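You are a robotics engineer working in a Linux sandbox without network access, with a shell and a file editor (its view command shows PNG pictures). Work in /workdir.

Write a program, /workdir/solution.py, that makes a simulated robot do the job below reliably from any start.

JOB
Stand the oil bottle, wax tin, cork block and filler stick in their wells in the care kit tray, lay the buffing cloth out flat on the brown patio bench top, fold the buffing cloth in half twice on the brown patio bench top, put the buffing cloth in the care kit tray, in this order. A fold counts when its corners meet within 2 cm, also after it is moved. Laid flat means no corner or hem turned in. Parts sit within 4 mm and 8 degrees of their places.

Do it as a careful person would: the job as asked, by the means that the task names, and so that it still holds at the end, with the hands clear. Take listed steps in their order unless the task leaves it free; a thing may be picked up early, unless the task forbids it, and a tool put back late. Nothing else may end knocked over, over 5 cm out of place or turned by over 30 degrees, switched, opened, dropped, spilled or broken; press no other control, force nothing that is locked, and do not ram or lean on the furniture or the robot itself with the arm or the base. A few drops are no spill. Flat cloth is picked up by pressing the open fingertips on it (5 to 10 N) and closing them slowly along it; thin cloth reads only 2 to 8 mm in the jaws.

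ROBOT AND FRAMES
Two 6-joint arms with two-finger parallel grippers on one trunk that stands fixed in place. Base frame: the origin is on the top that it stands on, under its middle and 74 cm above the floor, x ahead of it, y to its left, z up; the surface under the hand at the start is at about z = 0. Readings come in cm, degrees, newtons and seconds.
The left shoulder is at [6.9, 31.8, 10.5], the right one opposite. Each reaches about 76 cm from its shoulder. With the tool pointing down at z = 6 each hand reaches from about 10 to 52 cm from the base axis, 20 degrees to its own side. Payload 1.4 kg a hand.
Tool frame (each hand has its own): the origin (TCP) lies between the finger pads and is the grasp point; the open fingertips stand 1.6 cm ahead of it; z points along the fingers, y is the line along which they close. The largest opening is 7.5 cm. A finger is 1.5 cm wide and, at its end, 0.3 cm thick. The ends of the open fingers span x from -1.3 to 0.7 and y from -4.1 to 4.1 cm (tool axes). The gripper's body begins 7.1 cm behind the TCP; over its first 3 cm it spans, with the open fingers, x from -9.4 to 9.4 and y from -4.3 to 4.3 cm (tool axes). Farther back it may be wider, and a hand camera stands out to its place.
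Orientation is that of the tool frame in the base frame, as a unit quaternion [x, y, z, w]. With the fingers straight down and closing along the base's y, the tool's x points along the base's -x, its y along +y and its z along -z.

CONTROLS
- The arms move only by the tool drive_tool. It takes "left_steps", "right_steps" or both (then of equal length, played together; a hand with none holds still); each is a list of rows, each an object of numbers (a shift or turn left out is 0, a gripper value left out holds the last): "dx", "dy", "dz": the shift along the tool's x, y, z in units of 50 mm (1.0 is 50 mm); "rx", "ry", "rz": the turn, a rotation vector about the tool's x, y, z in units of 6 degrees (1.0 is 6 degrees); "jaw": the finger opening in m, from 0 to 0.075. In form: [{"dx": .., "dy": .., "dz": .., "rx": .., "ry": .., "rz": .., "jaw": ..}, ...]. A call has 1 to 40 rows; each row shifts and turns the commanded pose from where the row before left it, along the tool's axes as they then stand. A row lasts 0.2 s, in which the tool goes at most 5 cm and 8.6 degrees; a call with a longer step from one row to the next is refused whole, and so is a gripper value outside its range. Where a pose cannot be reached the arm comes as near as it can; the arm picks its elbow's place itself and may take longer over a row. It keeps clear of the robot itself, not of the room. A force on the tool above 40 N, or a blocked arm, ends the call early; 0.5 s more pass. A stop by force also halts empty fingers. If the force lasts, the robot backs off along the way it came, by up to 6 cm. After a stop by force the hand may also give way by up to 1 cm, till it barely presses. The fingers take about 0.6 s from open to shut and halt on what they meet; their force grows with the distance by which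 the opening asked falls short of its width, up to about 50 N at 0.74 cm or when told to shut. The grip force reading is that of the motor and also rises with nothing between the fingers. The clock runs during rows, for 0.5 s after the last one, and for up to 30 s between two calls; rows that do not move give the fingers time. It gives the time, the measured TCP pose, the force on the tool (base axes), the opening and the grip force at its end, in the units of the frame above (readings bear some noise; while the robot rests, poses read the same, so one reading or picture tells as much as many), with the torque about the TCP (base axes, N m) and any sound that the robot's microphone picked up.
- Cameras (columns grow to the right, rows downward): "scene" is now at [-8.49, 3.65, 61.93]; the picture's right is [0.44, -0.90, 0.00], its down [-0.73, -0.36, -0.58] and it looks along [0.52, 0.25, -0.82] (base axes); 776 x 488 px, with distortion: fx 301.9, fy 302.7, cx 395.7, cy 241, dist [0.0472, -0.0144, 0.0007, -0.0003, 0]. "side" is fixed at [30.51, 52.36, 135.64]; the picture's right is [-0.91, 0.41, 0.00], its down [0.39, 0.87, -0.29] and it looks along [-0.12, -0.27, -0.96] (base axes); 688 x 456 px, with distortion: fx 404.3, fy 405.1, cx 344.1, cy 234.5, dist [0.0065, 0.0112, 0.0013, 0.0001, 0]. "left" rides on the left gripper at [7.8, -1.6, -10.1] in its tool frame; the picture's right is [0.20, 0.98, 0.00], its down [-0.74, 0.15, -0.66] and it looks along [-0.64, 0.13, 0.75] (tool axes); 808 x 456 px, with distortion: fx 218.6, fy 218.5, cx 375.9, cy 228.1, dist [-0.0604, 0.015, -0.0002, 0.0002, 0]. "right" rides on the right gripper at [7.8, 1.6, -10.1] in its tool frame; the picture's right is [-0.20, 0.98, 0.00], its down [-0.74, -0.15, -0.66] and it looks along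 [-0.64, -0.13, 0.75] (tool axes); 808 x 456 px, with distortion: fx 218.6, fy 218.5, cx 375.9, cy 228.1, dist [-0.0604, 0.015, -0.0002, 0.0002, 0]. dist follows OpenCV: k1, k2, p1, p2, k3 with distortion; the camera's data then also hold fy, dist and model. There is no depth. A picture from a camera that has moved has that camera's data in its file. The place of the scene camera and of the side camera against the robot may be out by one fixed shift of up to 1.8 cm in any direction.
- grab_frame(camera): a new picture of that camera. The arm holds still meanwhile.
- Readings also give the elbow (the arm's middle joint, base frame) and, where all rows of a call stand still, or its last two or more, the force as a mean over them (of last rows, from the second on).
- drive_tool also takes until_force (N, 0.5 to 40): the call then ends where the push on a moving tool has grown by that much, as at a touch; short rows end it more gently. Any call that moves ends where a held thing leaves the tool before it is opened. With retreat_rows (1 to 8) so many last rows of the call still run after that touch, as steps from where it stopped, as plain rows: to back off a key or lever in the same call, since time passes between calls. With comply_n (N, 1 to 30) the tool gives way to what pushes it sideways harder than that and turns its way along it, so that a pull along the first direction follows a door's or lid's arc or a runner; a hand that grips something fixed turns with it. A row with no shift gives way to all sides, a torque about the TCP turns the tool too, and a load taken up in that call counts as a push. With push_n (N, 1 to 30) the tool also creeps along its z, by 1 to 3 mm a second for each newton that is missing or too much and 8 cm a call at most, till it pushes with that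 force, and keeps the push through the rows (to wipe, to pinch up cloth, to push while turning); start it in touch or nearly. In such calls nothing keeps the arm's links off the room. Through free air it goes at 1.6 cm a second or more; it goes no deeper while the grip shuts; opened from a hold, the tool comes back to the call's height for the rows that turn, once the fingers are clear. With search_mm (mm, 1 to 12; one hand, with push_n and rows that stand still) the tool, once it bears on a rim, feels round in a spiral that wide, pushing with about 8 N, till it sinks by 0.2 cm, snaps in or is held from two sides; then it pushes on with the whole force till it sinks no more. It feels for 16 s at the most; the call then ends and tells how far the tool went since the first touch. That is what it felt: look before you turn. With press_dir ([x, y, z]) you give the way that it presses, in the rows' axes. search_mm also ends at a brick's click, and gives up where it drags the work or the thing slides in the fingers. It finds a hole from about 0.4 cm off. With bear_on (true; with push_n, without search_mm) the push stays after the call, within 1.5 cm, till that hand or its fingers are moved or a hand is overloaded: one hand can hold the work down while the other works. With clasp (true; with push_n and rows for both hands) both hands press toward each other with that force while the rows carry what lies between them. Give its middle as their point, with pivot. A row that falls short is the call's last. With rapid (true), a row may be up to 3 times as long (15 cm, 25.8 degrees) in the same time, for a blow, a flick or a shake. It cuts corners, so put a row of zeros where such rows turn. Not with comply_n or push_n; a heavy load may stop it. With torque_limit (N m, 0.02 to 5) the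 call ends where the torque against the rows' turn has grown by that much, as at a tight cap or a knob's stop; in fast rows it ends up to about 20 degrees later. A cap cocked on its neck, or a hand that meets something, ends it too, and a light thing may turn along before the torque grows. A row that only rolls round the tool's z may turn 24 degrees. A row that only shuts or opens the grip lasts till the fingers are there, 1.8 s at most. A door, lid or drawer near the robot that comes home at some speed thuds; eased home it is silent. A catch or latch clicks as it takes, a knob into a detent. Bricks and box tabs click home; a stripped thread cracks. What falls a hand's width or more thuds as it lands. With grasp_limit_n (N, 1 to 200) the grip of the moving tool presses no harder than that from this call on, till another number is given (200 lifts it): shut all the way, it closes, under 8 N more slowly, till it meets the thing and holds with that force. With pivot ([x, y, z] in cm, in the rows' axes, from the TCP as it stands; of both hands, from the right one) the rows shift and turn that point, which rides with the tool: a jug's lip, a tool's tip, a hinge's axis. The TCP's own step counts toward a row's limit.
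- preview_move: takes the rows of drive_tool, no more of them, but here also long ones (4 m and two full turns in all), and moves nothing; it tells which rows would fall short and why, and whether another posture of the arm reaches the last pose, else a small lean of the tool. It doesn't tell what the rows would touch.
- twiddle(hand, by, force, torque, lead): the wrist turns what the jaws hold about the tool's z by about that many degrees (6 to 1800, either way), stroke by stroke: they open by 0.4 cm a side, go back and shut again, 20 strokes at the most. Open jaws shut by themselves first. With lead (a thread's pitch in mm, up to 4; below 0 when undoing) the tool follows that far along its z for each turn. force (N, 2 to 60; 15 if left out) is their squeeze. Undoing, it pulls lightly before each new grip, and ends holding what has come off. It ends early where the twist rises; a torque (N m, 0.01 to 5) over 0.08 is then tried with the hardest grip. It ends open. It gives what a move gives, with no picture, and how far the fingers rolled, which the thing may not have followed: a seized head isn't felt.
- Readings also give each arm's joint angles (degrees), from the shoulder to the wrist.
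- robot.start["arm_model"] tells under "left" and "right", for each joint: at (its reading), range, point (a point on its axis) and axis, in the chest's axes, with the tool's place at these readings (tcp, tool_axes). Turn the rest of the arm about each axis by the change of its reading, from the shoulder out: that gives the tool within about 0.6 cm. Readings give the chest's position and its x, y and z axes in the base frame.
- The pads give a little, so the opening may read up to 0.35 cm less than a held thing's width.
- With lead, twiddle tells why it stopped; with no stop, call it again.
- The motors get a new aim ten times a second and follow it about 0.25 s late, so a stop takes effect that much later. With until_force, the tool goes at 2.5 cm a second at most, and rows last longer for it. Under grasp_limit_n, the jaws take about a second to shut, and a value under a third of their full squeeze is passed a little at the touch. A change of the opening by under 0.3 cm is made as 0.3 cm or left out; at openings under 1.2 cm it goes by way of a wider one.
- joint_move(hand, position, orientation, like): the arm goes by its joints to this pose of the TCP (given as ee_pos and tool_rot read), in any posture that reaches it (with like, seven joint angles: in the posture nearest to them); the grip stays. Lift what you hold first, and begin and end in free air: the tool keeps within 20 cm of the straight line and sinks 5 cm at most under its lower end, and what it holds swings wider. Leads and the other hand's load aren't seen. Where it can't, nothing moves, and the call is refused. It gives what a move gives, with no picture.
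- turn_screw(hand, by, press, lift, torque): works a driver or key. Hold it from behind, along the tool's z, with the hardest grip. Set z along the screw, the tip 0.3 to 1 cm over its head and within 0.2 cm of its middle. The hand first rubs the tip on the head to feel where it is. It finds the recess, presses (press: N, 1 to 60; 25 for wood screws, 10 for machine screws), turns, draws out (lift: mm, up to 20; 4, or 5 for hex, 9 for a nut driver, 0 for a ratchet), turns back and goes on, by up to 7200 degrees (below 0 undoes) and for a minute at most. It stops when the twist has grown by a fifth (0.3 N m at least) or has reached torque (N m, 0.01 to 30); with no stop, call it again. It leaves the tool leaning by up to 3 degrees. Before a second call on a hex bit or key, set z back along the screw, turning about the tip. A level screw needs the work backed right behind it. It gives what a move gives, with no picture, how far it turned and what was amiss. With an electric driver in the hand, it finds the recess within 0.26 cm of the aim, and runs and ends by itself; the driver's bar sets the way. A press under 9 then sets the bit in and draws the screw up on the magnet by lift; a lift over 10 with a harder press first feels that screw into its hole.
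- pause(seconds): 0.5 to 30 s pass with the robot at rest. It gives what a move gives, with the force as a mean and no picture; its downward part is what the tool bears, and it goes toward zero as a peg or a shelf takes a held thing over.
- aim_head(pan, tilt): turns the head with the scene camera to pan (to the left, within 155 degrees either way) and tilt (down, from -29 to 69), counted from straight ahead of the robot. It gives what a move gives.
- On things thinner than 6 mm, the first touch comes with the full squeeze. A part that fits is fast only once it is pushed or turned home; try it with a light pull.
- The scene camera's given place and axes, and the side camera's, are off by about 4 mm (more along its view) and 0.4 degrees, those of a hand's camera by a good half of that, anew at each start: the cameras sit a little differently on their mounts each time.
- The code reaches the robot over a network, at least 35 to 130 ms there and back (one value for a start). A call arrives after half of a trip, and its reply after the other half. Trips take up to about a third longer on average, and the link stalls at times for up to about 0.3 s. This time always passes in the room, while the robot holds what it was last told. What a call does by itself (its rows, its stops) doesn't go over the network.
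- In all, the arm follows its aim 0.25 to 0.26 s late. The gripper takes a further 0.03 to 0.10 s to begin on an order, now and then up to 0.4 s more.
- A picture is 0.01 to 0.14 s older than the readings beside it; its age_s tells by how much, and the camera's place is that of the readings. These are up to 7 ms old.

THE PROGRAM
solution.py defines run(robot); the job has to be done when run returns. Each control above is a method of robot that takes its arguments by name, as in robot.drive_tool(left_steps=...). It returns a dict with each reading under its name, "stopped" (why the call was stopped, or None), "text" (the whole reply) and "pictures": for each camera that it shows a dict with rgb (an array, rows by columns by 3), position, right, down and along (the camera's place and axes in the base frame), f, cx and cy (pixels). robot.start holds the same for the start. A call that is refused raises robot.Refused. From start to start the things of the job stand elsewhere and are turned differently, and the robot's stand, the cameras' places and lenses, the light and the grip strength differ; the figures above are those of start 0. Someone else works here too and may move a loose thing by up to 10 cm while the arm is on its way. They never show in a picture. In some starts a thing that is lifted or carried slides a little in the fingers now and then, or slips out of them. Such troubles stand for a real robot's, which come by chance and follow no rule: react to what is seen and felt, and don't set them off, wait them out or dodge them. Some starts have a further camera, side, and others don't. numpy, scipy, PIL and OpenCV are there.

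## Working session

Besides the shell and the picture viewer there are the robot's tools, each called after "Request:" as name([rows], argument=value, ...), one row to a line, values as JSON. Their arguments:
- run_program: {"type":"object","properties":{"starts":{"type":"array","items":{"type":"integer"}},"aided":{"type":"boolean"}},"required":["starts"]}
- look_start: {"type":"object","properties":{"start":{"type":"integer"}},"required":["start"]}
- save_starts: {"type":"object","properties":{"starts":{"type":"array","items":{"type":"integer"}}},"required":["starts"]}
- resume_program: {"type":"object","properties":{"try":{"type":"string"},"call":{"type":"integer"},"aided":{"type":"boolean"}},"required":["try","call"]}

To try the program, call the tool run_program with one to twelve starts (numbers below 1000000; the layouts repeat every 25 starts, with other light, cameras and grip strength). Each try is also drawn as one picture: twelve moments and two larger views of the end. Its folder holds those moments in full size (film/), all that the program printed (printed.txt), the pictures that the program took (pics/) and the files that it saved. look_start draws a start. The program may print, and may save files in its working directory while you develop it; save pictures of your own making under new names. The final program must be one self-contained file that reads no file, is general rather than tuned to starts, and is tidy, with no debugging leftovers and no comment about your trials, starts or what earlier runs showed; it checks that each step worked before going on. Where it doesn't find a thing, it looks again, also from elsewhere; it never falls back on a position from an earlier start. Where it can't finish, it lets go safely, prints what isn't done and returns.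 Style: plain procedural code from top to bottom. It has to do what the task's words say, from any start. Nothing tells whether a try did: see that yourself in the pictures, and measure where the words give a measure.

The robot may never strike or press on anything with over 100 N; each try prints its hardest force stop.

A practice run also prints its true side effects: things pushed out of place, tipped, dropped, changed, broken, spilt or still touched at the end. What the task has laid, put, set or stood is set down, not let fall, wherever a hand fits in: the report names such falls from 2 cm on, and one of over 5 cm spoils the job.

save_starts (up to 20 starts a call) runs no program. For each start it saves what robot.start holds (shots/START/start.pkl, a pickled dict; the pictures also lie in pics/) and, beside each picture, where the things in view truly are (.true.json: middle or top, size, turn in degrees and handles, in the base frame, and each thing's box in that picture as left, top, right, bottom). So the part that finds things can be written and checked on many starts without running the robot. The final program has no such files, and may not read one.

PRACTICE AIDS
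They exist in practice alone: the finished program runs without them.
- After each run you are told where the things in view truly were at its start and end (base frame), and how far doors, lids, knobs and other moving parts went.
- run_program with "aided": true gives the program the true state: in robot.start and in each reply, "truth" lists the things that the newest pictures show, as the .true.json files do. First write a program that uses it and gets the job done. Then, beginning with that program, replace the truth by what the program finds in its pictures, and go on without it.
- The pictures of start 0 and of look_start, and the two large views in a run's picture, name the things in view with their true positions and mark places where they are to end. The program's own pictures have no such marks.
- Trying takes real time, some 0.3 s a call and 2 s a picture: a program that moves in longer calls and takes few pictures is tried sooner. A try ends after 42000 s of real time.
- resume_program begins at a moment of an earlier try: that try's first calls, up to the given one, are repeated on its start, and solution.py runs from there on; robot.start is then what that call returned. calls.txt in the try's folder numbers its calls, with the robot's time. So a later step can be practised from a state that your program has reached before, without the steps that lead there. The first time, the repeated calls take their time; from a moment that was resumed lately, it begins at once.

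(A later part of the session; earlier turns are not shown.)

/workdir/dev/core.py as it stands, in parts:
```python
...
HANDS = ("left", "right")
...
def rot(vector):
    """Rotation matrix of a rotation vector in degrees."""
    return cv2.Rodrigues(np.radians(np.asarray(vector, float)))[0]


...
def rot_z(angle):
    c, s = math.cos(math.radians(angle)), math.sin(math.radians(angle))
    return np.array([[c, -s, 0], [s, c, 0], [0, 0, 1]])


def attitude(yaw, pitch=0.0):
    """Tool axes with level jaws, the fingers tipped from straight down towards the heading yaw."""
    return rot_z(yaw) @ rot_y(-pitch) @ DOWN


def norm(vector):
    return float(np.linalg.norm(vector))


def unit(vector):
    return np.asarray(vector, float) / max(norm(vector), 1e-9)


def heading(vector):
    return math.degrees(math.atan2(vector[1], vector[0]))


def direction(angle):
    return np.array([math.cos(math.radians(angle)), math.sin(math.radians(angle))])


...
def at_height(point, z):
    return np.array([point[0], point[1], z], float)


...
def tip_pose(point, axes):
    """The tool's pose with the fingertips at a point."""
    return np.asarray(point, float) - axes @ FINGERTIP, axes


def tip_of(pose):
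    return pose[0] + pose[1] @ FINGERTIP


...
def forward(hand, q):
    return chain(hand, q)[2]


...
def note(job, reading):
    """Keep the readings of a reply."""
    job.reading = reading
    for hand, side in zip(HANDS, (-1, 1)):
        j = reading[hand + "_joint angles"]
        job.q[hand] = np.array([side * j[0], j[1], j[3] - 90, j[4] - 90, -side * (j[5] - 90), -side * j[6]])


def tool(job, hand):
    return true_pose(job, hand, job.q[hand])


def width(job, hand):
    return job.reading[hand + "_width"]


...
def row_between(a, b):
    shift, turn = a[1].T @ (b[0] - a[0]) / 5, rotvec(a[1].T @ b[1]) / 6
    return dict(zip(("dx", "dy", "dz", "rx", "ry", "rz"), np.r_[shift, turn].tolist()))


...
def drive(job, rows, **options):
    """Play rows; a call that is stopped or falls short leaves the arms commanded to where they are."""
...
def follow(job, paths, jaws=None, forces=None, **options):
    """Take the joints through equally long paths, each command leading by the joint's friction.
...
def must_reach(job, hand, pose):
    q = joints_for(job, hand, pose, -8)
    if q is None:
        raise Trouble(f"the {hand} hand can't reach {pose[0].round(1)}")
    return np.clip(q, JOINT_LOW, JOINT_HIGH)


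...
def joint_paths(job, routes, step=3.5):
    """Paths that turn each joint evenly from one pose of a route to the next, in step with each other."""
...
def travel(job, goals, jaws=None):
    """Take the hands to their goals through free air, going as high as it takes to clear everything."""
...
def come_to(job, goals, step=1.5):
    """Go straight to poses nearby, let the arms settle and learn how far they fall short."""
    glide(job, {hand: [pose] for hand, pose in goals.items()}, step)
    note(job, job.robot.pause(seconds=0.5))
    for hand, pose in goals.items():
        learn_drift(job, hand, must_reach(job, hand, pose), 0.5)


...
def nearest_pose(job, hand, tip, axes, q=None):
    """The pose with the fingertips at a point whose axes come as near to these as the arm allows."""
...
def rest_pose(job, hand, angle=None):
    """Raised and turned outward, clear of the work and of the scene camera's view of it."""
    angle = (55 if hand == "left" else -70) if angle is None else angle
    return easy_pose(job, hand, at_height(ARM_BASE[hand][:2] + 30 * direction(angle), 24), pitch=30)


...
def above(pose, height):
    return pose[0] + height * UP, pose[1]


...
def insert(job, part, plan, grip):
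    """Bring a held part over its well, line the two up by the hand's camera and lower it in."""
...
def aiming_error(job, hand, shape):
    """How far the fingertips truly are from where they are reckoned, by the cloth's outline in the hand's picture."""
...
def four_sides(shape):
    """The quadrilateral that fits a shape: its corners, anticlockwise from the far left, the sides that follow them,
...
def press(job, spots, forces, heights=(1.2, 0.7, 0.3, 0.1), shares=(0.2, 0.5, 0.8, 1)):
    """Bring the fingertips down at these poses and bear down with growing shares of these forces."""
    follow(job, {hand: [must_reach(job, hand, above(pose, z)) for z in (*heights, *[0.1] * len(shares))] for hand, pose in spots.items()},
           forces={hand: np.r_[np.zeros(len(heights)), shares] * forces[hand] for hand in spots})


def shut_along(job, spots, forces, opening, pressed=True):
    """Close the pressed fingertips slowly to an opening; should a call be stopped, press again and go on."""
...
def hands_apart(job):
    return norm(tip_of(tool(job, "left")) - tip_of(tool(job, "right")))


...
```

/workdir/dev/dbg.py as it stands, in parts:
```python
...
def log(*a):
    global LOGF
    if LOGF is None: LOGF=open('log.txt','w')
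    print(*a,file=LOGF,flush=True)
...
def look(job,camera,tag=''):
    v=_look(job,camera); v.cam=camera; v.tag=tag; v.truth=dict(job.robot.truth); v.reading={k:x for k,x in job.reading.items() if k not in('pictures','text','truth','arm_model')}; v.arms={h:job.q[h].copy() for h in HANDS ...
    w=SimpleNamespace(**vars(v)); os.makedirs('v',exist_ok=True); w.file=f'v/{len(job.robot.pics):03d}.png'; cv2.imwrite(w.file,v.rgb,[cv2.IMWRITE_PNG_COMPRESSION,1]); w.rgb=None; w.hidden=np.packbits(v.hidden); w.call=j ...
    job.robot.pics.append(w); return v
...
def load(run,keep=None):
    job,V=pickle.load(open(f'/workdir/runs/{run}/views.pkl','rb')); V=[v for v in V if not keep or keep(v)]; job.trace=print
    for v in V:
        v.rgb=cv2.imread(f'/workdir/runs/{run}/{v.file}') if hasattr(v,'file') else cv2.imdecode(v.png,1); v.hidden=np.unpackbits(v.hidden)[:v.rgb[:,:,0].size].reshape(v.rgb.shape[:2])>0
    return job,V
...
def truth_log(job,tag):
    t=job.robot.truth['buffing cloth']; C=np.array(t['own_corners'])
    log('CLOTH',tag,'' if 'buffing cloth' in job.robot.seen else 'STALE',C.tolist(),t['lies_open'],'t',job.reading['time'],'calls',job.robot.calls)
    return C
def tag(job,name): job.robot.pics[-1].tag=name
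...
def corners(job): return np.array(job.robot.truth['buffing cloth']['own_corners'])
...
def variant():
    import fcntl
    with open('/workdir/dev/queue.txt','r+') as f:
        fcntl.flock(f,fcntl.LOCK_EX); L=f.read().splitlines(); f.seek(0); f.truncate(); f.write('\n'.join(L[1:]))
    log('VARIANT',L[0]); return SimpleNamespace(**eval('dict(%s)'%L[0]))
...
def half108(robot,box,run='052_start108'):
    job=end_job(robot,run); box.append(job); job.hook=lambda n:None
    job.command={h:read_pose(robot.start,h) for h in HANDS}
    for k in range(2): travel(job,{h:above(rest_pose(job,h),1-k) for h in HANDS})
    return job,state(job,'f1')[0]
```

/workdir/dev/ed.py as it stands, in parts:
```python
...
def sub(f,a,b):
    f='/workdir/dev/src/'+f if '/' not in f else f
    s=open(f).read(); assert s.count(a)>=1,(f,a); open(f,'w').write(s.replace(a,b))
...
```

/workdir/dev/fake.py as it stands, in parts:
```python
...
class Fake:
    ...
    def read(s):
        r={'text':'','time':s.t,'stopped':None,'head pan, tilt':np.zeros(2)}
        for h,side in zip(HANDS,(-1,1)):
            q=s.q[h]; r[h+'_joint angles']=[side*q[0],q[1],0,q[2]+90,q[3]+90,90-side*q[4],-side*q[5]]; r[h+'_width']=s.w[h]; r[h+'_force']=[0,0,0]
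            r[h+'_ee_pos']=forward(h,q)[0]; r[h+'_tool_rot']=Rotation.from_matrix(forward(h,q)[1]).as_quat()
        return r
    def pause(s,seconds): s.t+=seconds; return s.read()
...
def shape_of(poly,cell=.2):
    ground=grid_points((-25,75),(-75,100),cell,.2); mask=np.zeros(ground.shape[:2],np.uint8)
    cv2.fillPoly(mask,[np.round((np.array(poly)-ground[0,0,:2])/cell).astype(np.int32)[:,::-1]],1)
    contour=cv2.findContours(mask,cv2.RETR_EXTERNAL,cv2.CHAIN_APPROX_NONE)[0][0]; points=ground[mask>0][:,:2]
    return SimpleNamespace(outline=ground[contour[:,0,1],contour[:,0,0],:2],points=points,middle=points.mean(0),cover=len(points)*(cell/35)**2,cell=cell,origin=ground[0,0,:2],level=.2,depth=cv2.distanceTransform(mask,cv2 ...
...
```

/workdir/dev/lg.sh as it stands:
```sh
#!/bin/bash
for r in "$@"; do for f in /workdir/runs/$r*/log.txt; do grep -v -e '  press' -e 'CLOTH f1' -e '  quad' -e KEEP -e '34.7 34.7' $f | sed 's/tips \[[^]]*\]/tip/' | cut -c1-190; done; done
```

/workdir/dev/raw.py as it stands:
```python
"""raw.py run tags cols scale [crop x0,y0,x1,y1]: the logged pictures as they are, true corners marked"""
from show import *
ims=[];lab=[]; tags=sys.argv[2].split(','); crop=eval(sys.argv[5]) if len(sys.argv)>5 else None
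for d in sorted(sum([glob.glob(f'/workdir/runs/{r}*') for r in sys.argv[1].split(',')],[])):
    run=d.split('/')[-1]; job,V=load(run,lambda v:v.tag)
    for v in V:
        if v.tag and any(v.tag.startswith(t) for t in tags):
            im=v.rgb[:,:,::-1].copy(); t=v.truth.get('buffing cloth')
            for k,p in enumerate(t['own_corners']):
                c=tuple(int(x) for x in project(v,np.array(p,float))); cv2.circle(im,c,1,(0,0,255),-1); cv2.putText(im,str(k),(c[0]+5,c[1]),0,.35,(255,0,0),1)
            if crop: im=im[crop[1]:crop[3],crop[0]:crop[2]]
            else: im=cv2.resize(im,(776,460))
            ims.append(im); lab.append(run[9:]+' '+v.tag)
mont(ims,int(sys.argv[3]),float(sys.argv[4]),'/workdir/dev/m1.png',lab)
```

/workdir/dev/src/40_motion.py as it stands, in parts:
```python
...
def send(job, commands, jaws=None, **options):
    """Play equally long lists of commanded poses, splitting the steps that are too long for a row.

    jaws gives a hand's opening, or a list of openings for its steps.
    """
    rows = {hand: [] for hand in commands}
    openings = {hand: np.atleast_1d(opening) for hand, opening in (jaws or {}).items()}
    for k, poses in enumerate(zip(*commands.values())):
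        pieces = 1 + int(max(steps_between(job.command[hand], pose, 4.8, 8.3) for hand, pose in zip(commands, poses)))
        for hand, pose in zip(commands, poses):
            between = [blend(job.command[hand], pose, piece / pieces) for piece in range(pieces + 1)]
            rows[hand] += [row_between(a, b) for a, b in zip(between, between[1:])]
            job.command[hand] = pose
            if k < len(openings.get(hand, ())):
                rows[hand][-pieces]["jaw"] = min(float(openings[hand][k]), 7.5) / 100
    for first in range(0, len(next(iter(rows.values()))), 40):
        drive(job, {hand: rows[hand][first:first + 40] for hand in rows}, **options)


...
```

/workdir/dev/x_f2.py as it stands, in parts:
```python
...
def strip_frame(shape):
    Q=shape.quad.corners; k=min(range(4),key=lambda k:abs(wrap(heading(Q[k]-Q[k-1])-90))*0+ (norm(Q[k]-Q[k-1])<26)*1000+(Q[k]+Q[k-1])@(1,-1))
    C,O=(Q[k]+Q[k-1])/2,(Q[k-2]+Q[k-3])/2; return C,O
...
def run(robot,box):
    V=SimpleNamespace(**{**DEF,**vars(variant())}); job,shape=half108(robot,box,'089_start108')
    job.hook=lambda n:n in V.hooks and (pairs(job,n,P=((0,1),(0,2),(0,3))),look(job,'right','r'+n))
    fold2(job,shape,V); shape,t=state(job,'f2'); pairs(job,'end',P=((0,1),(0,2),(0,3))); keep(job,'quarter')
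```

```bash
cd /workdir; dev/lg.sh 098 099; cd dev; python3 raw.py 098,099 hang,laid,f2 3 2 250,110,450,300
```

```text
VARIANT lean=-50,H=17.5,way=-22,end=(30,-12),path=((.95,15.5),(.75,13),(.55,9),(.35,5.5),(.2,4.5),(0,4.5))
  pairs [ 0.8  1.3 34.7 34.8 35.  35.1]
aim left [0.3  2.03 0.12] [ 0.05 -0.55 -0.04] 22 0.4
aim right [ 1.37  0.56 -0.06] [ 0.07 -0.28 -0.65] 49 0.3
  pinch left [ 32.9 -16.1] yaw -62 tilt 30 off [0.2 0.2 0.2] w 0.35
  fast w [0.75]
PAIRS hang [ 0.2 -2.   1.6] [ 2.4 -1.4  1.7] [ 1.5 -0.2  0.8] z [1.1 2.7 2.8 1.9] tip [ 52.3 -23.2  17. ] w [0.35, 0.41] 
PAIRS laid [-2.6 -2.1  0. ] [ 0.5 -1.2  0.7] [ 0.9 -0.3  0. ] z [0.1 0.1 0.8 0.1] tip [ 30.9 -25.2   4.9] w [0.35, 0.38] 
CLOTH f2  [[45.1, -24.2, 0.1], [42.6, -26.3, 0.1], [45.7, -25.5, 0.8], [46.0, -24.5, 0.1]] 0.27 t 633.1 calls 31
  pairs [0.9 1.3 1.6 3.3 3.3 3.8]
PAIRS end [-2.5 -2.1  0. ] [ 0.6 -1.3  0.7] [ 0.9 -0.3  0. ] z [0.1 0.1 0.8 0.1] tip [ 16.5 -58.8  22.3] w [4.03, 4.0] 
VARIANT lean=-50,H=17.5,way=-22,end=(30,-12),path=((.95,15.5),(.75,13),(.55,9),(.35,5.5),(.2,4.5),(0,4.5)),fast=(),force=(8,9),pre=2.5
  pairs [ 0.8  1.3 34.7 34.8 35.  35.1]
aim left [0.21 2.02 0.13] [ 0.05 -0.62 -0.05] 25 0.3
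aim right [ 1.32  0.54 -0.02] [ 0.06 -0.27 -0.67] 51 0.4
  pinch left [ 33.  -16.1] yaw -62 tilt 30 off [ 0.  -0.   0.1] w 0.38
STOPPED drive_tool stopped in row 6 (right hand): the held thing left the tool; the commanded pose is now the measured one
  pinch right [ 38.1 -26.5] yaw -62 tilt 12 off [-0.5 -0.1  0. ] w 0.58
PAIRS hang [ 0.4 -1.2  1.2] [ 1.6 -1.1  1.2] [0.7 0.3 0.2] z [0.9 2.1 2.1 1.1] tip [ 52.7 -23.3  16.9] w [0.35, 0.55] 
PAIRS laid [-1.5 -1.4  0. ] [ 0.5 -0.5  0.9] [0.7 0.7 0. ] z [0.1 0.1 1.  0.1] tip [ 30.8 -25.2   4.5] w [0.35, 0.55] 
SHORT ["left hand out of reach, approached as far as the arm can: row 1 (row 1: the arm can't take that pose from this posture; short by 0.0 cm and 4.0 degrees)"] [[27.0, -13.0, 7.0], [30.0,
FAILED ,t=state(job,'f2'); pairs(job,'end',P=((0,1),(0,2),(0,3))); keep(job,'quarter')
    ~~~~~^^^^^^^^^^^^^
  File "solution.py", line 52, in fold2
    let_go(job,HANDS)
    ~~~~~~^^^^^^^^^^^
  File "/workdir/dev/core.py", line 1604, in let_go
    set_jaws(job, {hand: [opening] for hand in hands})
    ~~~~~~~~^^^^^^^^^^^^^^^^^^^^^^^^^^^^^^^^^^^^^^^^^^
  File "/workdir/dev/core.py", line 767, in set_jaws
    drive(job, {hand: [{"jaw": min(opening, 7.5) / 100} for opening in steps] for hand, steps in openings.items()}, **options)
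    ~~~~~^^^^^^^^^^^^^^^^^^^^^^^^^^^^^^^^^^^^^^^^^^^^^^^^^^^^^^^^^^^^^^^^^^^^^^^^^^^^^^^^^^^^^^^^^^^^^^^^^^^^^^^^^^^^^^^^^^^^^
  File "/workdir/dev/core.py", line 607, in drive
    raise Trouble(problem)
core.Trouble: left hand out of reach, approached as far as the arm can: row 1 (row 1: the arm can't take that pose from this posture; short by 0.0 cm and 4.0 degrees)
```

View /workdir/dev/m1.png

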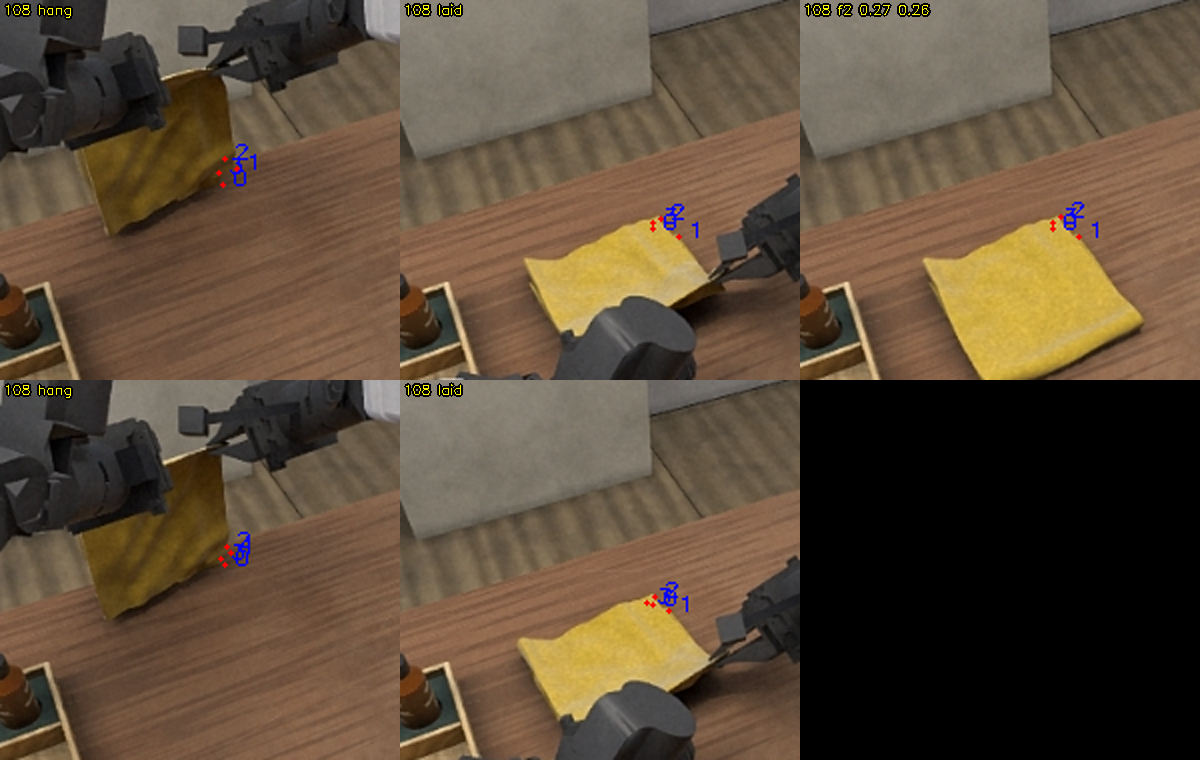

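```bash
cd /workdir/dev; cat ed.py; python3 - <<'E'
from ed import *
sub('src/40_motion.py',"""    rows = {hand: [] for hand in commands}
""","""    rows, speed = {hand: [] for hand in commands}, 3 if options.get("rapid") else 1
""") if False else None
E
cat fake.py
```

```text
"""edit helpers"""
def sub(f,a,b):
    f='/workdir/dev/src/'+f if '/' not in f else f
    s=open(f).read(); assert s.count(a)>=1,(f,a); open(f,'w').write(s.replace(a,b))
def span(f,a,b,new):
    """replace from the start of a up to the start of b (None: the end)"""
    f='/workdir/dev/src/'+f if '/' not in f else f
    s=open(f).read(); i=s.index(a); j=s.index(b,i+1) if b else len(s); open(f,'w').write(s[:i]+new+s[j:])
"""kinematic stand-in for the robot"""
from dbg import *
class Fake:
    def __init__(s,job):
        s.cmd={h:forward(h,job.q[h]) for h in HANDS}; s.q={h:job.q[h].copy() for h in HANDS}; s.w={h:4. for h in HANDS}; s.t=0; s.calls=0; s.rows=[]; s.pics=[SimpleNamespace(cam='scene')]; s.job=job; s.worst={}
        job.command=dict(s.cmd); job.robot=s; note(job,s.read())
    def read(s):
        r={'text':'','time':s.t,'stopped':None,'head pan, tilt':np.zeros(2)}
        for h,side in zip(HANDS,(-1,1)):
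            q=s.q[h]; r[h+'_joint angles']=[side*q[0],q[1],0,q[2]+90,q[3]+90,90-side*q[4],-side*q[5]]; r[h+'_width']=s.w[h]; r[h+'_force']=[0,0,0]
            r[h+'_ee_pos']=forward(h,q)[0]; r[h+'_tool_rot']=Rotation.from_matrix(forward(h,q)[1]).as_quat()
        return r
    def pause(s,seconds): s.t+=seconds; return s.read()
    def drive_tool(s,left_steps=None,right_steps=None,**k):
        n=len(left_steps or right_steps); s.calls+=1; s.t+=.5+.2*n; rows=[]
        for i in range(n):
            for h,st in zip(HANDS,(left_steps,right_steps)):
                if st:
                    w=st[i]; s.cmd[h]=compose(s.cmd[h],(5*np.array([w.get(k,0) for k in('dx','dy','dz')]),rot(6*np.array([w.get(k,0) for k in('rx','ry','rz')]))))
                    if 'jaw' in w: s.w[h]=max(.24,100*w['jaw'])
            for h in HANDS:
                c=inverse(h,s.cmd[h])
                if c is None: print('BEYOND',h,s.cmd[h][0])
                else: s.q[h]=c-np.clip(c-s.q[h],-FRICTION_LAG,FRICTION_LAG)
            q=s.q; P={h:true_pose(s.job,h,q[h]) for h in HANDS}
            rows.append(np.r_[tip_of(P['left']),tip_of(P['right']),arm_gap(s.job,q),[clearance(s.job,h,[P[h]],s.w[h])[0] for h in HANDS],[math.degrees(math.acos(min(1,-P[h][1][2,2]))) for h in HANDS]])
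        s.rows.append(np.array(rows)); return s.read()
def shape_of(poly,cell=.2):
    ground=grid_points((-25,75),(-75,100),cell,.2); mask=np.zeros(ground.shape[:2],np.uint8)
    cv2.fillPoly(mask,[np.round((np.array(poly)-ground[0,0,:2])/cell).astype(np.int32)[:,::-1]],1)
    contour=cv2.findContours(mask,cv2.RETR_EXTERNAL,cv2.CHAIN_APPROX_NONE)[0][0]; points=ground[mask>0][:,:2]
    return SimpleNamespace(outline=ground[contour[:,0,1],contour[:,0,0],:2],points=points,middle=points.mean(0),cover=len(points)*(cell/35)**2,cell=cell,origin=ground[0,0,:2],level=.2,depth=cv2.distanceTransform(mask,cv2.DIST_L2,5)*cell)
def fake_job(run='033_start3'):
    job=pickle.load(open(f'/workdir/runs/{run}/job_parts.pkl','rb')); job.failed_spots=[]; job.trace=print; job.hook=lambda *a:None; Fake(job); return job
core.stretch=lambda job:hands_apart(job)
core.aiming_error=lambda *a:np.zeros(3)
import dbg; dbg.log=print
```

```bash
cd /workdir/dev; cat > x_dr.py <<'E'
import sys; sys.path.insert(0,'/workdir/dev')
from dbg import *
from x_f2 import fast_pinch,strip_frame
def grab(job,shape,V):
    C,O=strip_frame(shape); out=unit(O-C); yaw=heading(out)
    P={'left':C+V.ci*out,'right':O-V.oi*out}; T=dict(zip(HANDS,V.tilt))
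    spots={h:tip_pose(at_height(P[h],0),attitude(yaw,T[h])) for h in HANDS}
    travel(job,{h:above(spots[h],4) for h in HANDS},dict.fromkeys(HANDS,V.op)); note(job,job.robot.pause(seconds=.5))
    spots={h:(p[0]-core.aiming_error(job,h,shape),p[1]) for h,p in spots.items()}
    for h,f in zip(HANDS,V.force):
        job.ease=max(4,f*V.ease); come_to(job,{h:above(spots[h],1.6)})
        if h=='right' and V.gap:
            press(job,{h:spots[h]},{h:f}); shut_along(job,{h:spots[h]},{h:f},1.3); shut_along(job,{h:spots[h]},{h:job.ease},V.gap,False); log('  w',width(job,h))
        else: (fast_pinch if h in V.fast else pinch)(job,{h:spots[h]},{h:f})
        if h=='left' and V.pre: come_to(job,{h:above(spots[h],V.pre)})
    apart=norm((tip_of(spots['left'])-tip_of(spots['right']))[:2]); log('  apart',apart,norm(P['left']-P['right']))
    return SimpleNamespace(L0=tip_of(spots['left'])[:2],yaw=yaw,apart=apart,T=T)
def place(job,G,L,t,z,lean,st,dz=0):
    return {h:nearest_pose(job,h,at_height(np.array(L)+s*(G.apart+st)*direction(t),z+s*dz),rot(lean*at_height(direction(t),0))@attitude(t,G.T[h]),job.q[h]) for h,s in zip(HANDS,(0,1))}
def go(job,G,stops,step=2.5):
    ps=[place(job,G,*s) for s in stops]; follow(job,joint_paths(job,{h:[p[h] for p in ps] for h in HANDS},step))
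def whip(job,G,stops):
    rows={h:[] for h in HANDS}
    for s in stops:
        for h,p in place(job,G,*s).items():
            c=forward(h,must_reach(job,h,p)); rows[h].append(row_between(job.command[h],c)); job.command[h]=c
    t=job.reading['time']; drive(job,rows,rapid=True); log('  whip took',round(job.reading['time']-t,1))
def report(job,tag):
    look(job,'scene',tag); C=corners(job); D=np.linalg.norm(C[:,None]-C,axis=-1)
    log(tag.ljust(10),*[(C[j]-C[0]).round(1) for j in (1,3,2)],'c0',C[0],'MAX',round(D.max(),1),'apart',round(hands_apart(job),1),'w',[width(job,h) for h in HANDS],'' if 'buffing cloth' in job.robot.seen else 'STALE')
PATHS=dict(
 base=dict(p=((0,17.5),(1,15.5),(5.5,13),(10,9),(14,5.5),(20,4.5))),
 shallow=dict(p=((0,17.5),(2,15.6),(8,15),(15,13),(21,10),(25,5.5)),step=2),
 swing=dict(p=((0,19),),w=((7,18.5),(17,13),(23,7),(24,6))),
 swing2=dict(p=((5,20),),w=((0,20),(0,20),(9,18),(20,11),(25,6.5))),
 jerk=dict(p=((0,17.5),(1,15.5),(5.5,13),(10,9)),w=((21,7),(24,6))),
 edge=dict(x=59,p=((0,18),(0,9),(3,6),(12,5),(24,5))),
 tilt=dict(p=((0,17.5),(2,14.5),(8,12),(15,9),(22,5)),dz=(3,3,3,2,0)),
 steep=dict(p=((0,17.5),(0,15.5),(3,12),(8,7),(13,4.5))),
)
DEF=dict(fast=(),force=(8,9),ease=.35,pre=2.5,tilt=(30,-12),lean=40,ci=1.4,oi=2.0,st=1.0,th=-88,op=4.4,gap=0,y=-10,x=52,tests=())
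def drapes(job,G,V):
    go(job,G,[(G.L0,G.yaw,4,0,.3),(G.L0,G.yaw,7,0,.3)],2); S=np.array([V.x,V.y])
    go(job,G,[(G.L0+s*(S-G.L0),G.yaw+a*(V.th-G.yaw),z,V.lean*a,V.st) for s,a,z in ((0,.2,11),(.1,.5,15),(.3,.8,19),(.7,1,19),(1,1,19))],2)
    for k,test in enumerate(V.tests):
        name,o=(test,{}) if isinstance(test,str) else test; W=SimpleNamespace(**{**vars(V),'step':2.5,'w':(),'dz':[0]*9,**PATHS[name],**o})
        def st(d,z,dz=0): return ((W.x-d,W.y),W.th,z,W.lean,W.st,dz)
        try:
            if k: x=tip_of(tool(job,'left'))[0]; go(job,G,[st(W.x-x-6,13),st(W.x-x-10,19.5)],3)
            go(job,G,[st(W.p[0][0],19.5),st(*W.p[0],W.dz[0])],3); note(job,job.robot.pause(seconds=1))
            if k==0 or 'st' in o: report(job,'hang')
            if W.p[1:]: go(job,G,[st(*p,dz) for p,dz in zip(W.p[1:],W.dz[1:])],W.step)
            if W.w: whip(job,G,[st(*p) for p in W.w])
        except Trouble as e: log('TROUBLE',name,str(e)[:150])
        report(job,name+''.join(f' {a}={b}' for a,b in o.items()))
@guarded
def run(robot,box):
    V=SimpleNamespace(**{**DEF,**vars(variant())}); job,shape=half108(robot,box,'089_start108')
    drapes(job,grab(job,shape,V),V)
E
cat > t68.py <<'E'
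import sys; sys.path.insert(0,'/workdir/dev')
from fake import *
import x_dr
x_dr.log=print; x_dr.report=lambda job,tag:print(tag,job.robot.rows[-1][-1].round(1),np.concatenate(job.robot.rows[-2:])[:,6:9].min(0).round(1))
job=pickle.load(open('/workdir/runs/053_start108/views.pkl','rb'))[0]; job.trace=print
for h in HANDS: job.q[h]=must_reach(job,h,rest_pose(job,h))
Fake(job)
shape=shape_of([(48.9,-5.7),(16.2,-19.9),(24.3,-35.6),(56.4,-20)]); shape.quad=four_sides(shape)
V=SimpleNamespace(**{**x_dr.DEF,**eval('dict(%s)'%sys.argv[1])})
x_dr.drapes(job,x_dr.grab(job,shape,V),V)
E
python3 t68.py "tests=('base','shallow','steep','tilt','jerk','swing','swing2','edge')"
```

```text
  press {'left': 8} (array([-1.9,  3.2, -3.9]), [0, 0, 0])
  press {'left': 4} (array([-0.9,  1.6, -2. ]), [0, 0, 0])
  pinch left [ 33.2 -14. ] yaw -63 tilt 30 off [-0.9  1.6 -2. ] w 0.24
  press {'right': 9} (array([-0.4, -1.1, -1.9]), [0, 0, 0])
  press {'right': 4} (array([-0.2, -0.5, -0.8]), [0, 0, 0])
  pinch right [ 39.4 -26. ] yaw -63 tilt 12 off [-0.2 -0.5 -0.8] w 0.24
  apart 13.460935494768389 13.460935494768389
hang [ 52.  -10.   17.5  52.5 -24.4  17.5   4.    8.1  19.4  48.4  41.5] [ 3.8  8.  11.3]
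base [ 32.  -10.    4.5  32.5 -24.5   4.5   5.7   3.    7.3  48.4  26.7] [ 3.9 -0.1  7.3]
shallow [ 27.  -10.    5.5  27.5 -24.5   5.5   5.9   3.9   7.7  48.4  21.1] [3.5 3.9 7.7]
steep [ 39.  -10.    4.5  39.5 -24.5   4.5   4.7   1.7   6.7  48.4  36.6] [ 3.3 -1.8  6.7]
tilt [ 30.  -10.    5.   30.5 -24.5   5.    5.8   3.4   8.   48.4  24.6] [3.9 1.2 8. ]
  whip took 0.9
jerk [ 28.2 -10.1   5.5  29.2 -24.3   6.2   5.8   4.1   8.7  47.3  23.9] [ 3.9 -0.1  8.7]
  whip took 1.3
swing [ 28.2 -10.1   5.8  29.3 -24.2   7.    5.8   4.3   8.5  47.6  25.7] [3.3 4.3 8.5]
  whip took 1.5
swing2 [ 27.2 -10.1   6.1  28.3 -24.3   7.5   5.7   4.7   7.7  47.5  25.1] [3.8 4.7 7.7]
edge [ 35.  -10.    5.   35.5 -24.5   5.    5.1   3.4   7.6  48.4  31.5] [ 3.2 -2.1  7. ]
```

```bash
cd /workdir/dev; python3 t68.py "y=-13,tests=('base','shallow','steep','tilt','jerk','swing','swing2','edge')" | tail -12; echo "y=-13,tests=('base','shallow','steep','tilt','jerk','swing','swing2','edge','base')" > queue.txt; cp x_dr.py ../solution.py
```

```text
hang [ 52.  -13.   17.5  52.5 -27.4  17.5   3.9   8.5  19.4  48.4  41.5] [ 3.8  8.  11.3]
base [ 32.  -13.    4.5  32.5 -27.5   4.5   6.    1.8   7.   48.4  30.1] [3.9 1.4 7. ]
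shallow [ 27.  -13.    5.5  27.5 -27.5   5.5   6.7   2.8   7.1  48.4  26.5] [3.6 2.8 7.1]
steep [ 39.  -13.    4.5  39.5 -27.5   4.5   4.7   1.8   6.6  48.4  38.2] [3.4 0.5 6.6]
tilt [ 30.  -13.    5.   30.5 -27.5   5.    6.3   2.3   7.6  48.4  28.6] [3.9 2.3 7.6]
  whip took 0.9
jerk [ 28.2 -13.1   5.4  29.2 -27.8   6.2   6.5   3.1   8.   47.3  27.7] [3.9 1.4 8. ]
  whip took 1.3
swing [ 28.2 -13.1   5.7  29.3 -27.8   6.7   6.4   3.3   7.8  47.5  28.5] [3.4 3.3 7.8]
  whip took 1.5
swing2 [ 27.2 -13.1   6.   28.3 -27.6   7.3   6.4   3.7   6.9  47.4  28.7] [3.8 3.7 6.9]
edge [ 35.  -13.    5.   35.5 -27.5   5.    5.3   2.3   7.4  48.4  33.8] [ 3.8 -0.4  7. ]
```

Request:
resume_program(try="089_start108", call=281, aided=true)

```text
start 108: the program ran to its end; ended at 705 s after 71 calls; force stops 0; side effects: ck cloth is still touched; picture: runs/100_start108/film.png
truly, at the start (base frame, cm): worktop oil bottle middle [42.6, 29.3, 5.2], turned 31.0 degrees; wax tin middle [42.1, -13.8, 1.9], turned 126.0 degrees; cork block middle [50.9, 5.6, 1.9], turned 99.0 degrees; filler stick middle [49.2, 17.9, 3.4], turned 178.0 degrees; buffing cloth middle [1.6, 58.6, 2.2], its own corners [[14.3, 62.4, 0.4], [2.4, 64.9, 0.1], [-9.1, 63.7, 0.1], [-3.6, 49.6, 0.1]], 21% lying open; brown patio bench top top [22.0, -20.0, 0.0], turned -90.0 degrees; care kit tray top [23.6, 12.0, 0.6], turned -90.0 degrees; care kit tray middle [27.5, 12.0, 1.8], turned 90.0 degrees
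truly, at the end (base frame, cm): worktop oil bottle middle [39.6, 3.3, 5.8], turned -80.0 degrees; wax tin middle [39.6, 9.8, 2.5], turned 128.0 degrees; cork block middle [39.6, 17.0, 2.5], turned -90.0 degrees; filler stick middle [39.7, 21.9, 4.0], turned -169.0 degrees; buffing cloth middle [38.4, -18.6, 1.6], its own corners [[46.8, -26.8, 0.1], [44.6, -27.7, 0.1], [47.9, -26.5, 0.8], [47.8, -25.5, 0.1]], 24% lying open; brown patio bench top top [22.0, -20.0, 0.0], turned -90.0 degrees; care kit tray top [23.5, 12.0, 0.6], turned -90.0 degrees; care kit tray middle [27.5, 12.0, 1.8], turned 90.0 degrees
```

```bash
cd /workdir; dev/lg.sh 100
```

```text
VARIANT y=-13,tests=('base','shallow','steep','tilt','jerk','swing','swing2','edge','base')
  pairs [ 0.8  1.3 34.7 34.8 35.  35.1]
aim left [0.06 1.83 0.11] [ 0.09 -0.94 -0.15] 24 0.3
aim right [ 1.34  0.55 -0.04] [ 0.06 -0.24 -0.72] 49 0.4
  pinch left [ 33.1 -15.9] yaw -63 tilt 30 off [0.2 0.1 0.2] w 0.38
STOPPED drive_tool stopped in row 7 (right hand): the held thing left the tool; the commanded pose is now the measured one
  pinch right [ 38.1 -26.6] yaw -63 tilt 12 off [-0.5 -0.2  0. ] w 0.58
  apart 11.761230452054653 13.479371122627152
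hang       [ 0.4 -1.   1.8] [0.5 0.7 0.2] [ 1.4 -0.6  1. ] c0 [ 53.1 -28.2   1.1] MAX 2.3 apart 12.2 w [0.35, 0.55] 
base       [-2.9 -1.8  0. ] [0.6 0.6 0. ] [ 0.9 -0.1  0.9] c0 [ 47.1 -26.1   0.1] MAX 4.3 apart 11.7 w [0.35, 0.55] 
shallow    [-2.2 -1.4  0. ] [0.2 0.7 0. ] [-0.1 -0.5  1. ] c0 [ 40.8 -26.8   0.1] MAX 3.2 apart 11.8 w [0.35, 0.52] 
steep      [-2.9 -1.1  0. ] [0.4 1.  0. ] [ 1.3 -0.1  1. ] c0 [ 51.8 -28.1   0.1] MAX 4.4 apart 11.7 w [0.38, 0.52] 
tilt       [-3.1 -1.7  0.1] [0.8 1.4 0. ] [0.2 0.  0.8] c0 [ 44.2 -27.2   0.1] MAX 5.0 apart 11.8 w [0.38, 0.52] 
  whip took 1.0
jerk       [-2.3 -1.5  0. ] [0.6 1.5 0. ] [0.6 0.2 0.8] c0 [ 41.9 -26.3   0.1] MAX 4.2 apart 11.7 w [0.38, 0.52] 
  whip took 1.6
swing      [-2.5 -1.   0. ] [0.2 1.1 0.1] [-0.7 -0.3  1.1] c0 [ 37.8 -28.1   0.1] MAX 3.4 apart 11.8 w [0.38, 0.52] 
  whip took 1.8
swing2     [-2.9 -0.9  0. ] [0.3 1.2 0.1] [-0.8 -0.1  1. ] c0 [ 37.8 -28.4   0.1] MAX 3.8 apart 11.8 w [0.38, 0.49] 
edge       [-1.7 -1.1  0. ] [0.2 1.  0.1] [-0.2 -0.3  1. ] c0 [ 49.9 -26.6   0.1] MAX 2.8 apart 11.8 w [0.35, 0.49] 
base       [-2.2 -0.9  0. ] [1.  1.3 0. ] [1.1 0.3 0.7] c0 [ 46.8 -26.8   0.1] MAX 3.9 apart 11.8 w [0.35, 0.49] 
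```

```bash
cd /workdir; dev/lg.sh 090 091 092 093 094 | grep -v -e aim -e '  pairs' | cut -c1-170; cat dev/x_pin.py | head -50
```

```text
VARIANT f=10,pre=3.5
  pinch left [ 33.2 -15.5] yaw -63 tilt 30 off [-0.1 -0.2  0.2] w 0.55
  pinch right [ 38.2 -26.5] yaw -63 tilt 12 off [-0.4 -0.1  0. ] w 0.41
RESULT w 0.41 0.41 d [14.5 13.6 15.  15.3] gap 1.1
VARIANT f=10,pre=3.5
  pinch left [ 33.2 -15.5] yaw -62 tilt 30 off [0.1 0.1 0.2] w 0.52
STOPPED drive_tool stopped in row 2 (right hand): the held thing left the tool; the commanded pose is now the measured one
  pinch right [ 38.2 -26.5] yaw -62 tilt 12 off [-0.4 -0.2  0. ] w 0.43
RESULT w 0.43 0.41 d [14.7 13.3 15.  15.3] gap 1.6
HIGH 0.41 [ 1.7 -0.1  0.4] [ 0.6 -0.6  0.1] [15.2, 14.4, 15.1, 15.1]
VARIANT f=7,pre=5,du=0.4
  pinch left [ 33.6 -15.3] yaw -62 tilt 30 off [ 0.  -0.1  0.2] w 0.32
STOPPED drive_tool stopped in row 6 (right hand): the held thing left the tool; the commanded pose is now the measured one
  pinch right [ 38.6 -26.3] yaw -62 tilt 12 off [-0.5  0.1 -0. ] w 0.46
RESULT w 0.46 0.46 d [14.5 13.6 13.7 14.5] gap 1.7
HIGH 0.46 [ 1.6 -0.2  0.3] [ 0.5 -1.4  0.5] [15.1, 14.5, 14.4, 14.8]
VARIANT f=14,pre=3.5,mode='fast',du=-0.4
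  pinch left [ 32.8 -15.6] yaw -62 tilt 30 off [0.2 0.  0.2] w 0.26
  fast w [0.38]
RESULT w 0.38 0.38 d [14.3 13.6 14.8 15.2] gap 1.2
HIGH 0.38 [ 1.5 -0.8  0.4] [ 0.6 -0.6  0.2] [15.5, 14.8, 15.2, 15.3]
VARIANT f=8,pre=3.5,mode='edge',side=1
  pinch left [ 33.2 -15.4] yaw -62 tilt 30 off [ 0.1 -0.1  0.2] w 0.38
STOPPED drive_tool stopped in row 7 (right hand): the held thing left the tool; the commanded pose is now the measured one
  edge w 0.26
RESULT w 0.26 0.26 d [16.2 15.7 14.6 15.6] gap 1.5
HIGH 0.26 [3.2 0.2 0.6] [ 0.5 -1.3  2.6] [16.0, 14.5, 11.1, 13.1]
import sys; sys.path.insert(0,'/workdir/dev')
from dbg import *
from x_f2 import strip_frame
def fast_pinch(job,spots,forces,limit):
    press(job,spots,forces)
    try: set_jaws(job,{h:[0,0,0] for h in spots},grasp_limit_n=limit)
    except Trouble: set_jaws(job,{h:[0,0,0] for h in spots},grasp_limit_n=200)
    log('  fast w',[width(job,h) for h in spots])
def edge_pinch(job,h,point,out,pitch,force,side,op=4.4,inset=3.2):
    """on-finger stays at inset inside the edge point"""
    yaw=heading(out)+side*90; A=attitude(yaw,pitch); mid=lambda w:tip_pose(at_height(point-(inset-w/2)*out,0),A)
    travel(job,{h:above(mid(op),3)},{h:op}); come_to(job,{h:above(mid(op),1.6)}); press(job,{h:mid(op)},{h:force})
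    for _ in range(6):
        try:
            ws=np.linspace(width(job,h),1.3,2+int((width(job,h)-1.3)/.45))[1:]
            follow(job,{h:[must_reach(job,h,above(mid(w),.1)) for w in ws]},{h:ws},{h:[force]*len(ws)}); break
        except Trouble: pass
    shut_along(job,{h:mid(0.6)},{h:5},0,False); log('  edge w',width(job,h)); return mid(.6)
DEF=dict(mode='slow',f=10,pre=3.5,oi=2.,du=0,tilt=(30,-12),op=4.4,limit=200,lf=8,side=1,inset=3.2)
@guarded
def run(robot,box):
    V=SimpleNamespace(**{**DEF,**vars(variant())}); job,shape=half108(robot,box,'089_start108')
    job.hook=lambda n:(look(job,'right','r'+n))
    C,O=strip_frame(shape); out=unit(O-C); yaw=heading(out); al=direction(yaw+90)
    P={'left':C+1.4*out+V.du*al,'right':O-V.oi*out+V.du*al}; T=dict(zip(HANDS,V.tilt)); err={'left':np.array([0,1.4,0]),'right':np.array([1.2,.45,0])}
    spots={h:tip_pose(at_height(P[h],0)-err[h],attitude(yaw,T[h])) for h in HANDS}
    hands=HANDS if V.pre is not None else ['right']
    travel(job,{h:above(spots[h],4) for h in hands if h=='left' or V.mode!='edge'},dict(left=4.4,right=V.op))
    if V.pre is not None:
        job.ease=4; come_to(job,{'left':above(spots['left'],1.6)}); pinch(job,{'left':spots['left']},{'left':V.lf}); come_to(job,{'left':above(spots['left'],V.pre)})
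    R={'right':spots['right']}; job.ease=max(4,.35*V.f)
    if V.mode=='edge': spots['right']=edge_pinch(job,'right',O+V.du*al-err['right'][:2],out,0,V.f,V.side,V.op,V.inset)
    else:
        come_to(job,{'right':above(spots['right'],1.6)}); job.hook('pre')
        if V.mode=='slow': pinch(job,R,{'right':V.f})
        else: fast_pinch(job,R,{'right':V.f},V.limit)
    w=width(job,'right'); job.hook('shut')
    core.keeps_apart=lambda *a:True
    glide(job,{h:[above(spots[h],7)] for h in hands},2); job.hook('tent'); Cn=corners(job); d=[norm(c-tip_of(tool(job,'right'))) for c in Cn]
    log('RESULT w',w,width(job,'right'),'d',np.round(d,1),'gap',round(d[0]-d[1]+d[3]-d[2],1))
    carry(job,{h:[at_height(tip_of(spots[h])+at_height(4*al,0),15)] for h in hands},step=2.5); job.hook('high'); Cn=corners(job)
    log('HIGH',width(job,'right'),(Cn[1]-Cn[0]).round(1),(Cn[2]-Cn[3]).round(1),[round(norm(c-tip_of(tool(job,'right'))),1) for c in Cn])
```

```bash
cd /workdir/dev; python3 - <<'E'
s=open('x_dr.py').read()
s=s.replace("def report(job,tag):\n    look(job,'scene',tag); C=corners(job); D=np.linalg.norm(C[:,None]-C,axis=-1)\n    log(tag.ljust(10),*[(C[j]-C[0]).round(1) for j in (1,3,2)],'c0',C[0],",
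"def report(job,tag):\n    look(job,'scene',tag); C=corners(job); D=np.linalg.norm(C[:,None]-C,axis=-1); t=tip_of(tool(job,'right')); R=rot_z(heading(tip_of(tool(job,'left'))-t)-90)\n    log(tag.ljust(10),*[((C[j]-C[0])@R).round(1) for j in (1,3,2)],'c0',((C[0]-t)@R).round(1),'d',np.linalg.norm(C[[1,0,3,2]]-t,axis=1).round(1),")
s=s.replace("""    drapes(job,grab(job,shape,V),V)""","""    G=grab(job,shape,V)
    if V.probe:
        report(job,'shut')
        for n,s in (('z7',(G.L0,G.yaw,7,0,-.3)),('z13',(G.L0,G.yaw,13,0,-.3)),('z19',(G.L0,G.yaw,19,0,-.3)),('turn',((44,-11),-88,19,15,-.3)),('lean',((44,-11),-88,19,40,-.3)),('st.7',((44,-11),-88,19,40,.7)),('st2',((44,-11),-88,19,40,2)),('st-.5',((44,-11),-88,19,40,-.5))):
            go(job,G,[s],2); note(job,job.robot.pause(seconds=1)); report(job,n)
        return
    drapes(job,G,V)""").replace("tests=())","tests=(),probe=0)")
open('x_dr.py','w').write(s)
E
sed -i 's/cut -c1-190/cut -c1-200/' lg.sh
printf "probe=1\nprobe=1,oi=3.2,force=(8,12),pre=3.5\n" > queue.txt; cp x_dr.py ../solution.py
```

```text
(no output)
```

Request:
resume_program(try="089_start108", call=281, aided=true)

```text
start 108: the program ran to its end; ended at 619 s after 25 calls; force stops 0; side effects: ck cloth is still touched; picture: runs/101_start108/film.png
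truly, at the start (base frame, cm): worktop oil bottle middle [42.6, 29.3, 5.2], turned 31.0 degrees; wax tin middle [42.1, -13.8, 1.9], turned 126.0 degrees; cork block middle [50.9, 5.6, 1.9], turned 99.0 degrees; filler stick middle [49.2, 17.9, 3.4], turned 178.0 degrees; buffing cloth middle [1.6, 58.6, 2.2], its own corners [[14.3, 62.4, 0.4], [2.4, 64.9, 0.1], [-9.1, 63.7, 0.1], [-3.6, 49.6, 0.1]], 21% lying open; brown patio bench top top [22.0, -20.0, 0.0], turned -90.0 degrees; care kit tray top [23.6, 12.0, 0.6], turned -90.0 degrees; care kit tray middle [27.5, 12.0, 1.8], turned 90.0 degrees
truly, at the end (base frame, cm): worktop oil bottle middle [39.5, 3.4, 5.8], turned -77.0 degrees; wax tin middle [39.6, 9.8, 2.5], turned 128.0 degrees; cork block middle [39.6, 17.0, 2.5], turned -90.0 degrees; filler stick middle [39.7, 21.9, 4.0], turned -169.0 degrees; buffing cloth middle [35.5, -20.7, 2.3], its own corners [[27.5, -34.2, 0.2], [29.3, -34.3, 0.2], [51.3, -22.7, 1.0], [51.0, -21.8, 0.1]], 39% lying open; brown patio bench top top [22.0, -20.0, 0.0], turned -90.0 degrees; care kit tray top [23.5, 12.0, 0.6], turned -90.0 degrees; care kit tray middle [27.5, 12.0, 1.8], turned 90.0 degrees
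```

Request:
resume_program(try="089_start108", call=281, aided=true)

```text
start 108: the program ran to its end; ended at 600 s after 15 calls; force stops 0; side effects: ck cloth is still touched; picture: runs/102_start108/film.png
truly, at the start (base frame, cm): worktop oil bottle middle [42.6, 29.3, 5.2], turned 31.0 degrees; wax tin middle [42.1, -13.8, 1.9], turned 126.0 degrees; cork block middle [50.9, 5.6, 1.9], turned 99.0 degrees; filler stick middle [49.2, 17.9, 3.4], turned 178.0 degrees; buffing cloth middle [1.6, 58.6, 2.2], its own corners [[14.3, 62.4, 0.4], [2.4, 64.9, 0.1], [-9.1, 63.7, 0.1], [-3.6, 49.6, 0.1]], 21% lying open; brown patio bench top top [22.0, -20.0, 0.0], turned -90.0 degrees; care kit tray top [23.6, 12.0, 0.6], turned -90.0 degrees; care kit tray middle [27.5, 12.0, 1.8], turned 90.0 degrees
truly, at the end (base frame, cm): worktop oil bottle middle [39.5, 3.4, 5.8], turned -77.0 degrees; wax tin middle [39.6, 9.8, 2.5], turned 128.0 degrees; cork block middle [39.6, 17.0, 2.5], turned -90.0 degrees; filler stick middle [39.7, 21.9, 4.0], turned -169.0 degrees; buffing cloth middle [34.9, -19.8, 0.6], its own corners [[22.6, -33.7, 0.1], [23.1, -34.3, 0.2], [53.8, -19.4, 1.0], [53.4, -18.6, 0.1]], 47% lying open; brown patio bench top top [22.0, -20.0, 0.0], turned -90.0 degrees; care kit tray top [23.5, 12.0, 0.6], turned -90.0 degrees; care kit tray middle [27.5, 12.0, 1.8], turned 90.0 degrees
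```

```bash
cd /workdir; dev/lg.sh 101 102 | grep -v -e ^aim -e '  pairs'
```

```text
VARIANT probe=1
  pinch left [ 33.1 -15.9] yaw -62 tilt 30 off [0.1 0.1 0.2] w 0.41
  pinch right [ 38.1 -26.6] yaw -62 tilt 12 off [-0.6 -0.   0. ] w 0.58
  apart 11.74986856126013 13.47569894225982
shut       [ 1.5 -0.8  0. ] [31.8  2.2 -0.1] [31.7  1.3  0.8] c0 [-15.1  -2.1   0.2] d [13.9 15.3 16.6 16.6] MAX 31.8 apart 11.6 w [0.26, 0.58] 
z7         [ 1.6 -0.9  0. ] [26.6  1.  -0.1] [26.4  0.   0.8] c0 [-13.   -2.7  -6.6] d [13.7 14.8 15.2 14.9] MAX 26.6 apart 11.3 w [0.26, 0.58] 
FAILED Traceback (most recent call last):
  File "/workdir/dev/dbg.py", line 95, in run
    try: f(Spy(robot),box)
         ~^^^^^^^^^^^^^^^^
  File "solution.py", line 63, in run
    go(job,G,[s],2); note(job,job.robot.pause(seconds=1)); report(job,n)
    ~~^^^^^^^^^^^^^
  File "solution.py", line 21, in go
    ps=[place(job,G,*s) for s in stops]; follow(job,joint_paths(job,{h:[p[h] for p in ps] for h in HANDS},step))
                                         ~~~~~~^^^^^^^^^^^^^^^^^^^^^^^^^^^^^^^^^^^^^^^^^^^^^^^^^^^^^^^^^^^^^^^^^
  File "/workdir/dev/core.py", line 647, in follow
    raise Trouble("the arms would meet")
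core.Trouble: the arms would meet

VARIANT probe=1,oi=3.2,force=(8,12),pre=3.5
  pinch left [ 33.  -15.9] yaw -62 tilt 30 off [0.1 0.1 0.2] w 0.41
FAILED ape,V)
  File "solution.py", line 11, in grab
    job.ease=max(4,f*V.ease); come_to(job,{h:above(spots[h],1.6)})
                              ~~~~~~~^^^^^^^^^^^^^^^^^^^^^^^^^^^^^
  File "/workdir/dev/core.py", line 759, in come_to
    glide(job, {hand: [pose] for hand, pose in goals.items()}, step)
    ~~~~~^^^^^^^^^^^^^^^^^^^^^^^^^^^^^^^^^^^^^^^^^^^^^^^^^^^^^^^^^^^
  File "/workdir/dev/core.py", line 688, in glide
    follow(job, {hand: [must_reach(job, hand, blend(route[leg], route[leg + 1], mark - leg)) for leg, mark in places]
    ~~~~~~^^^^^^^^^^^^^^^^^^^^^^^^^^^^^^^^^^^^^^^^^^^^^^^^^^^^^^^^^^^^^^^^^^^^^^^^^^^^^^^^^^^^^^^^^^^^^^^^^^^^^^^^^^^
                 for hand, route in routes.items()}, jaws)
                 ^^^^^^^^^^^^^^^^^^^^^^^^^^^^^^^^^^^^^^^^^
  File "/workdir/dev/core.py", line 647, in follow
    raise Trouble("the arms would meet")
core.Trouble: the arms would meet
```

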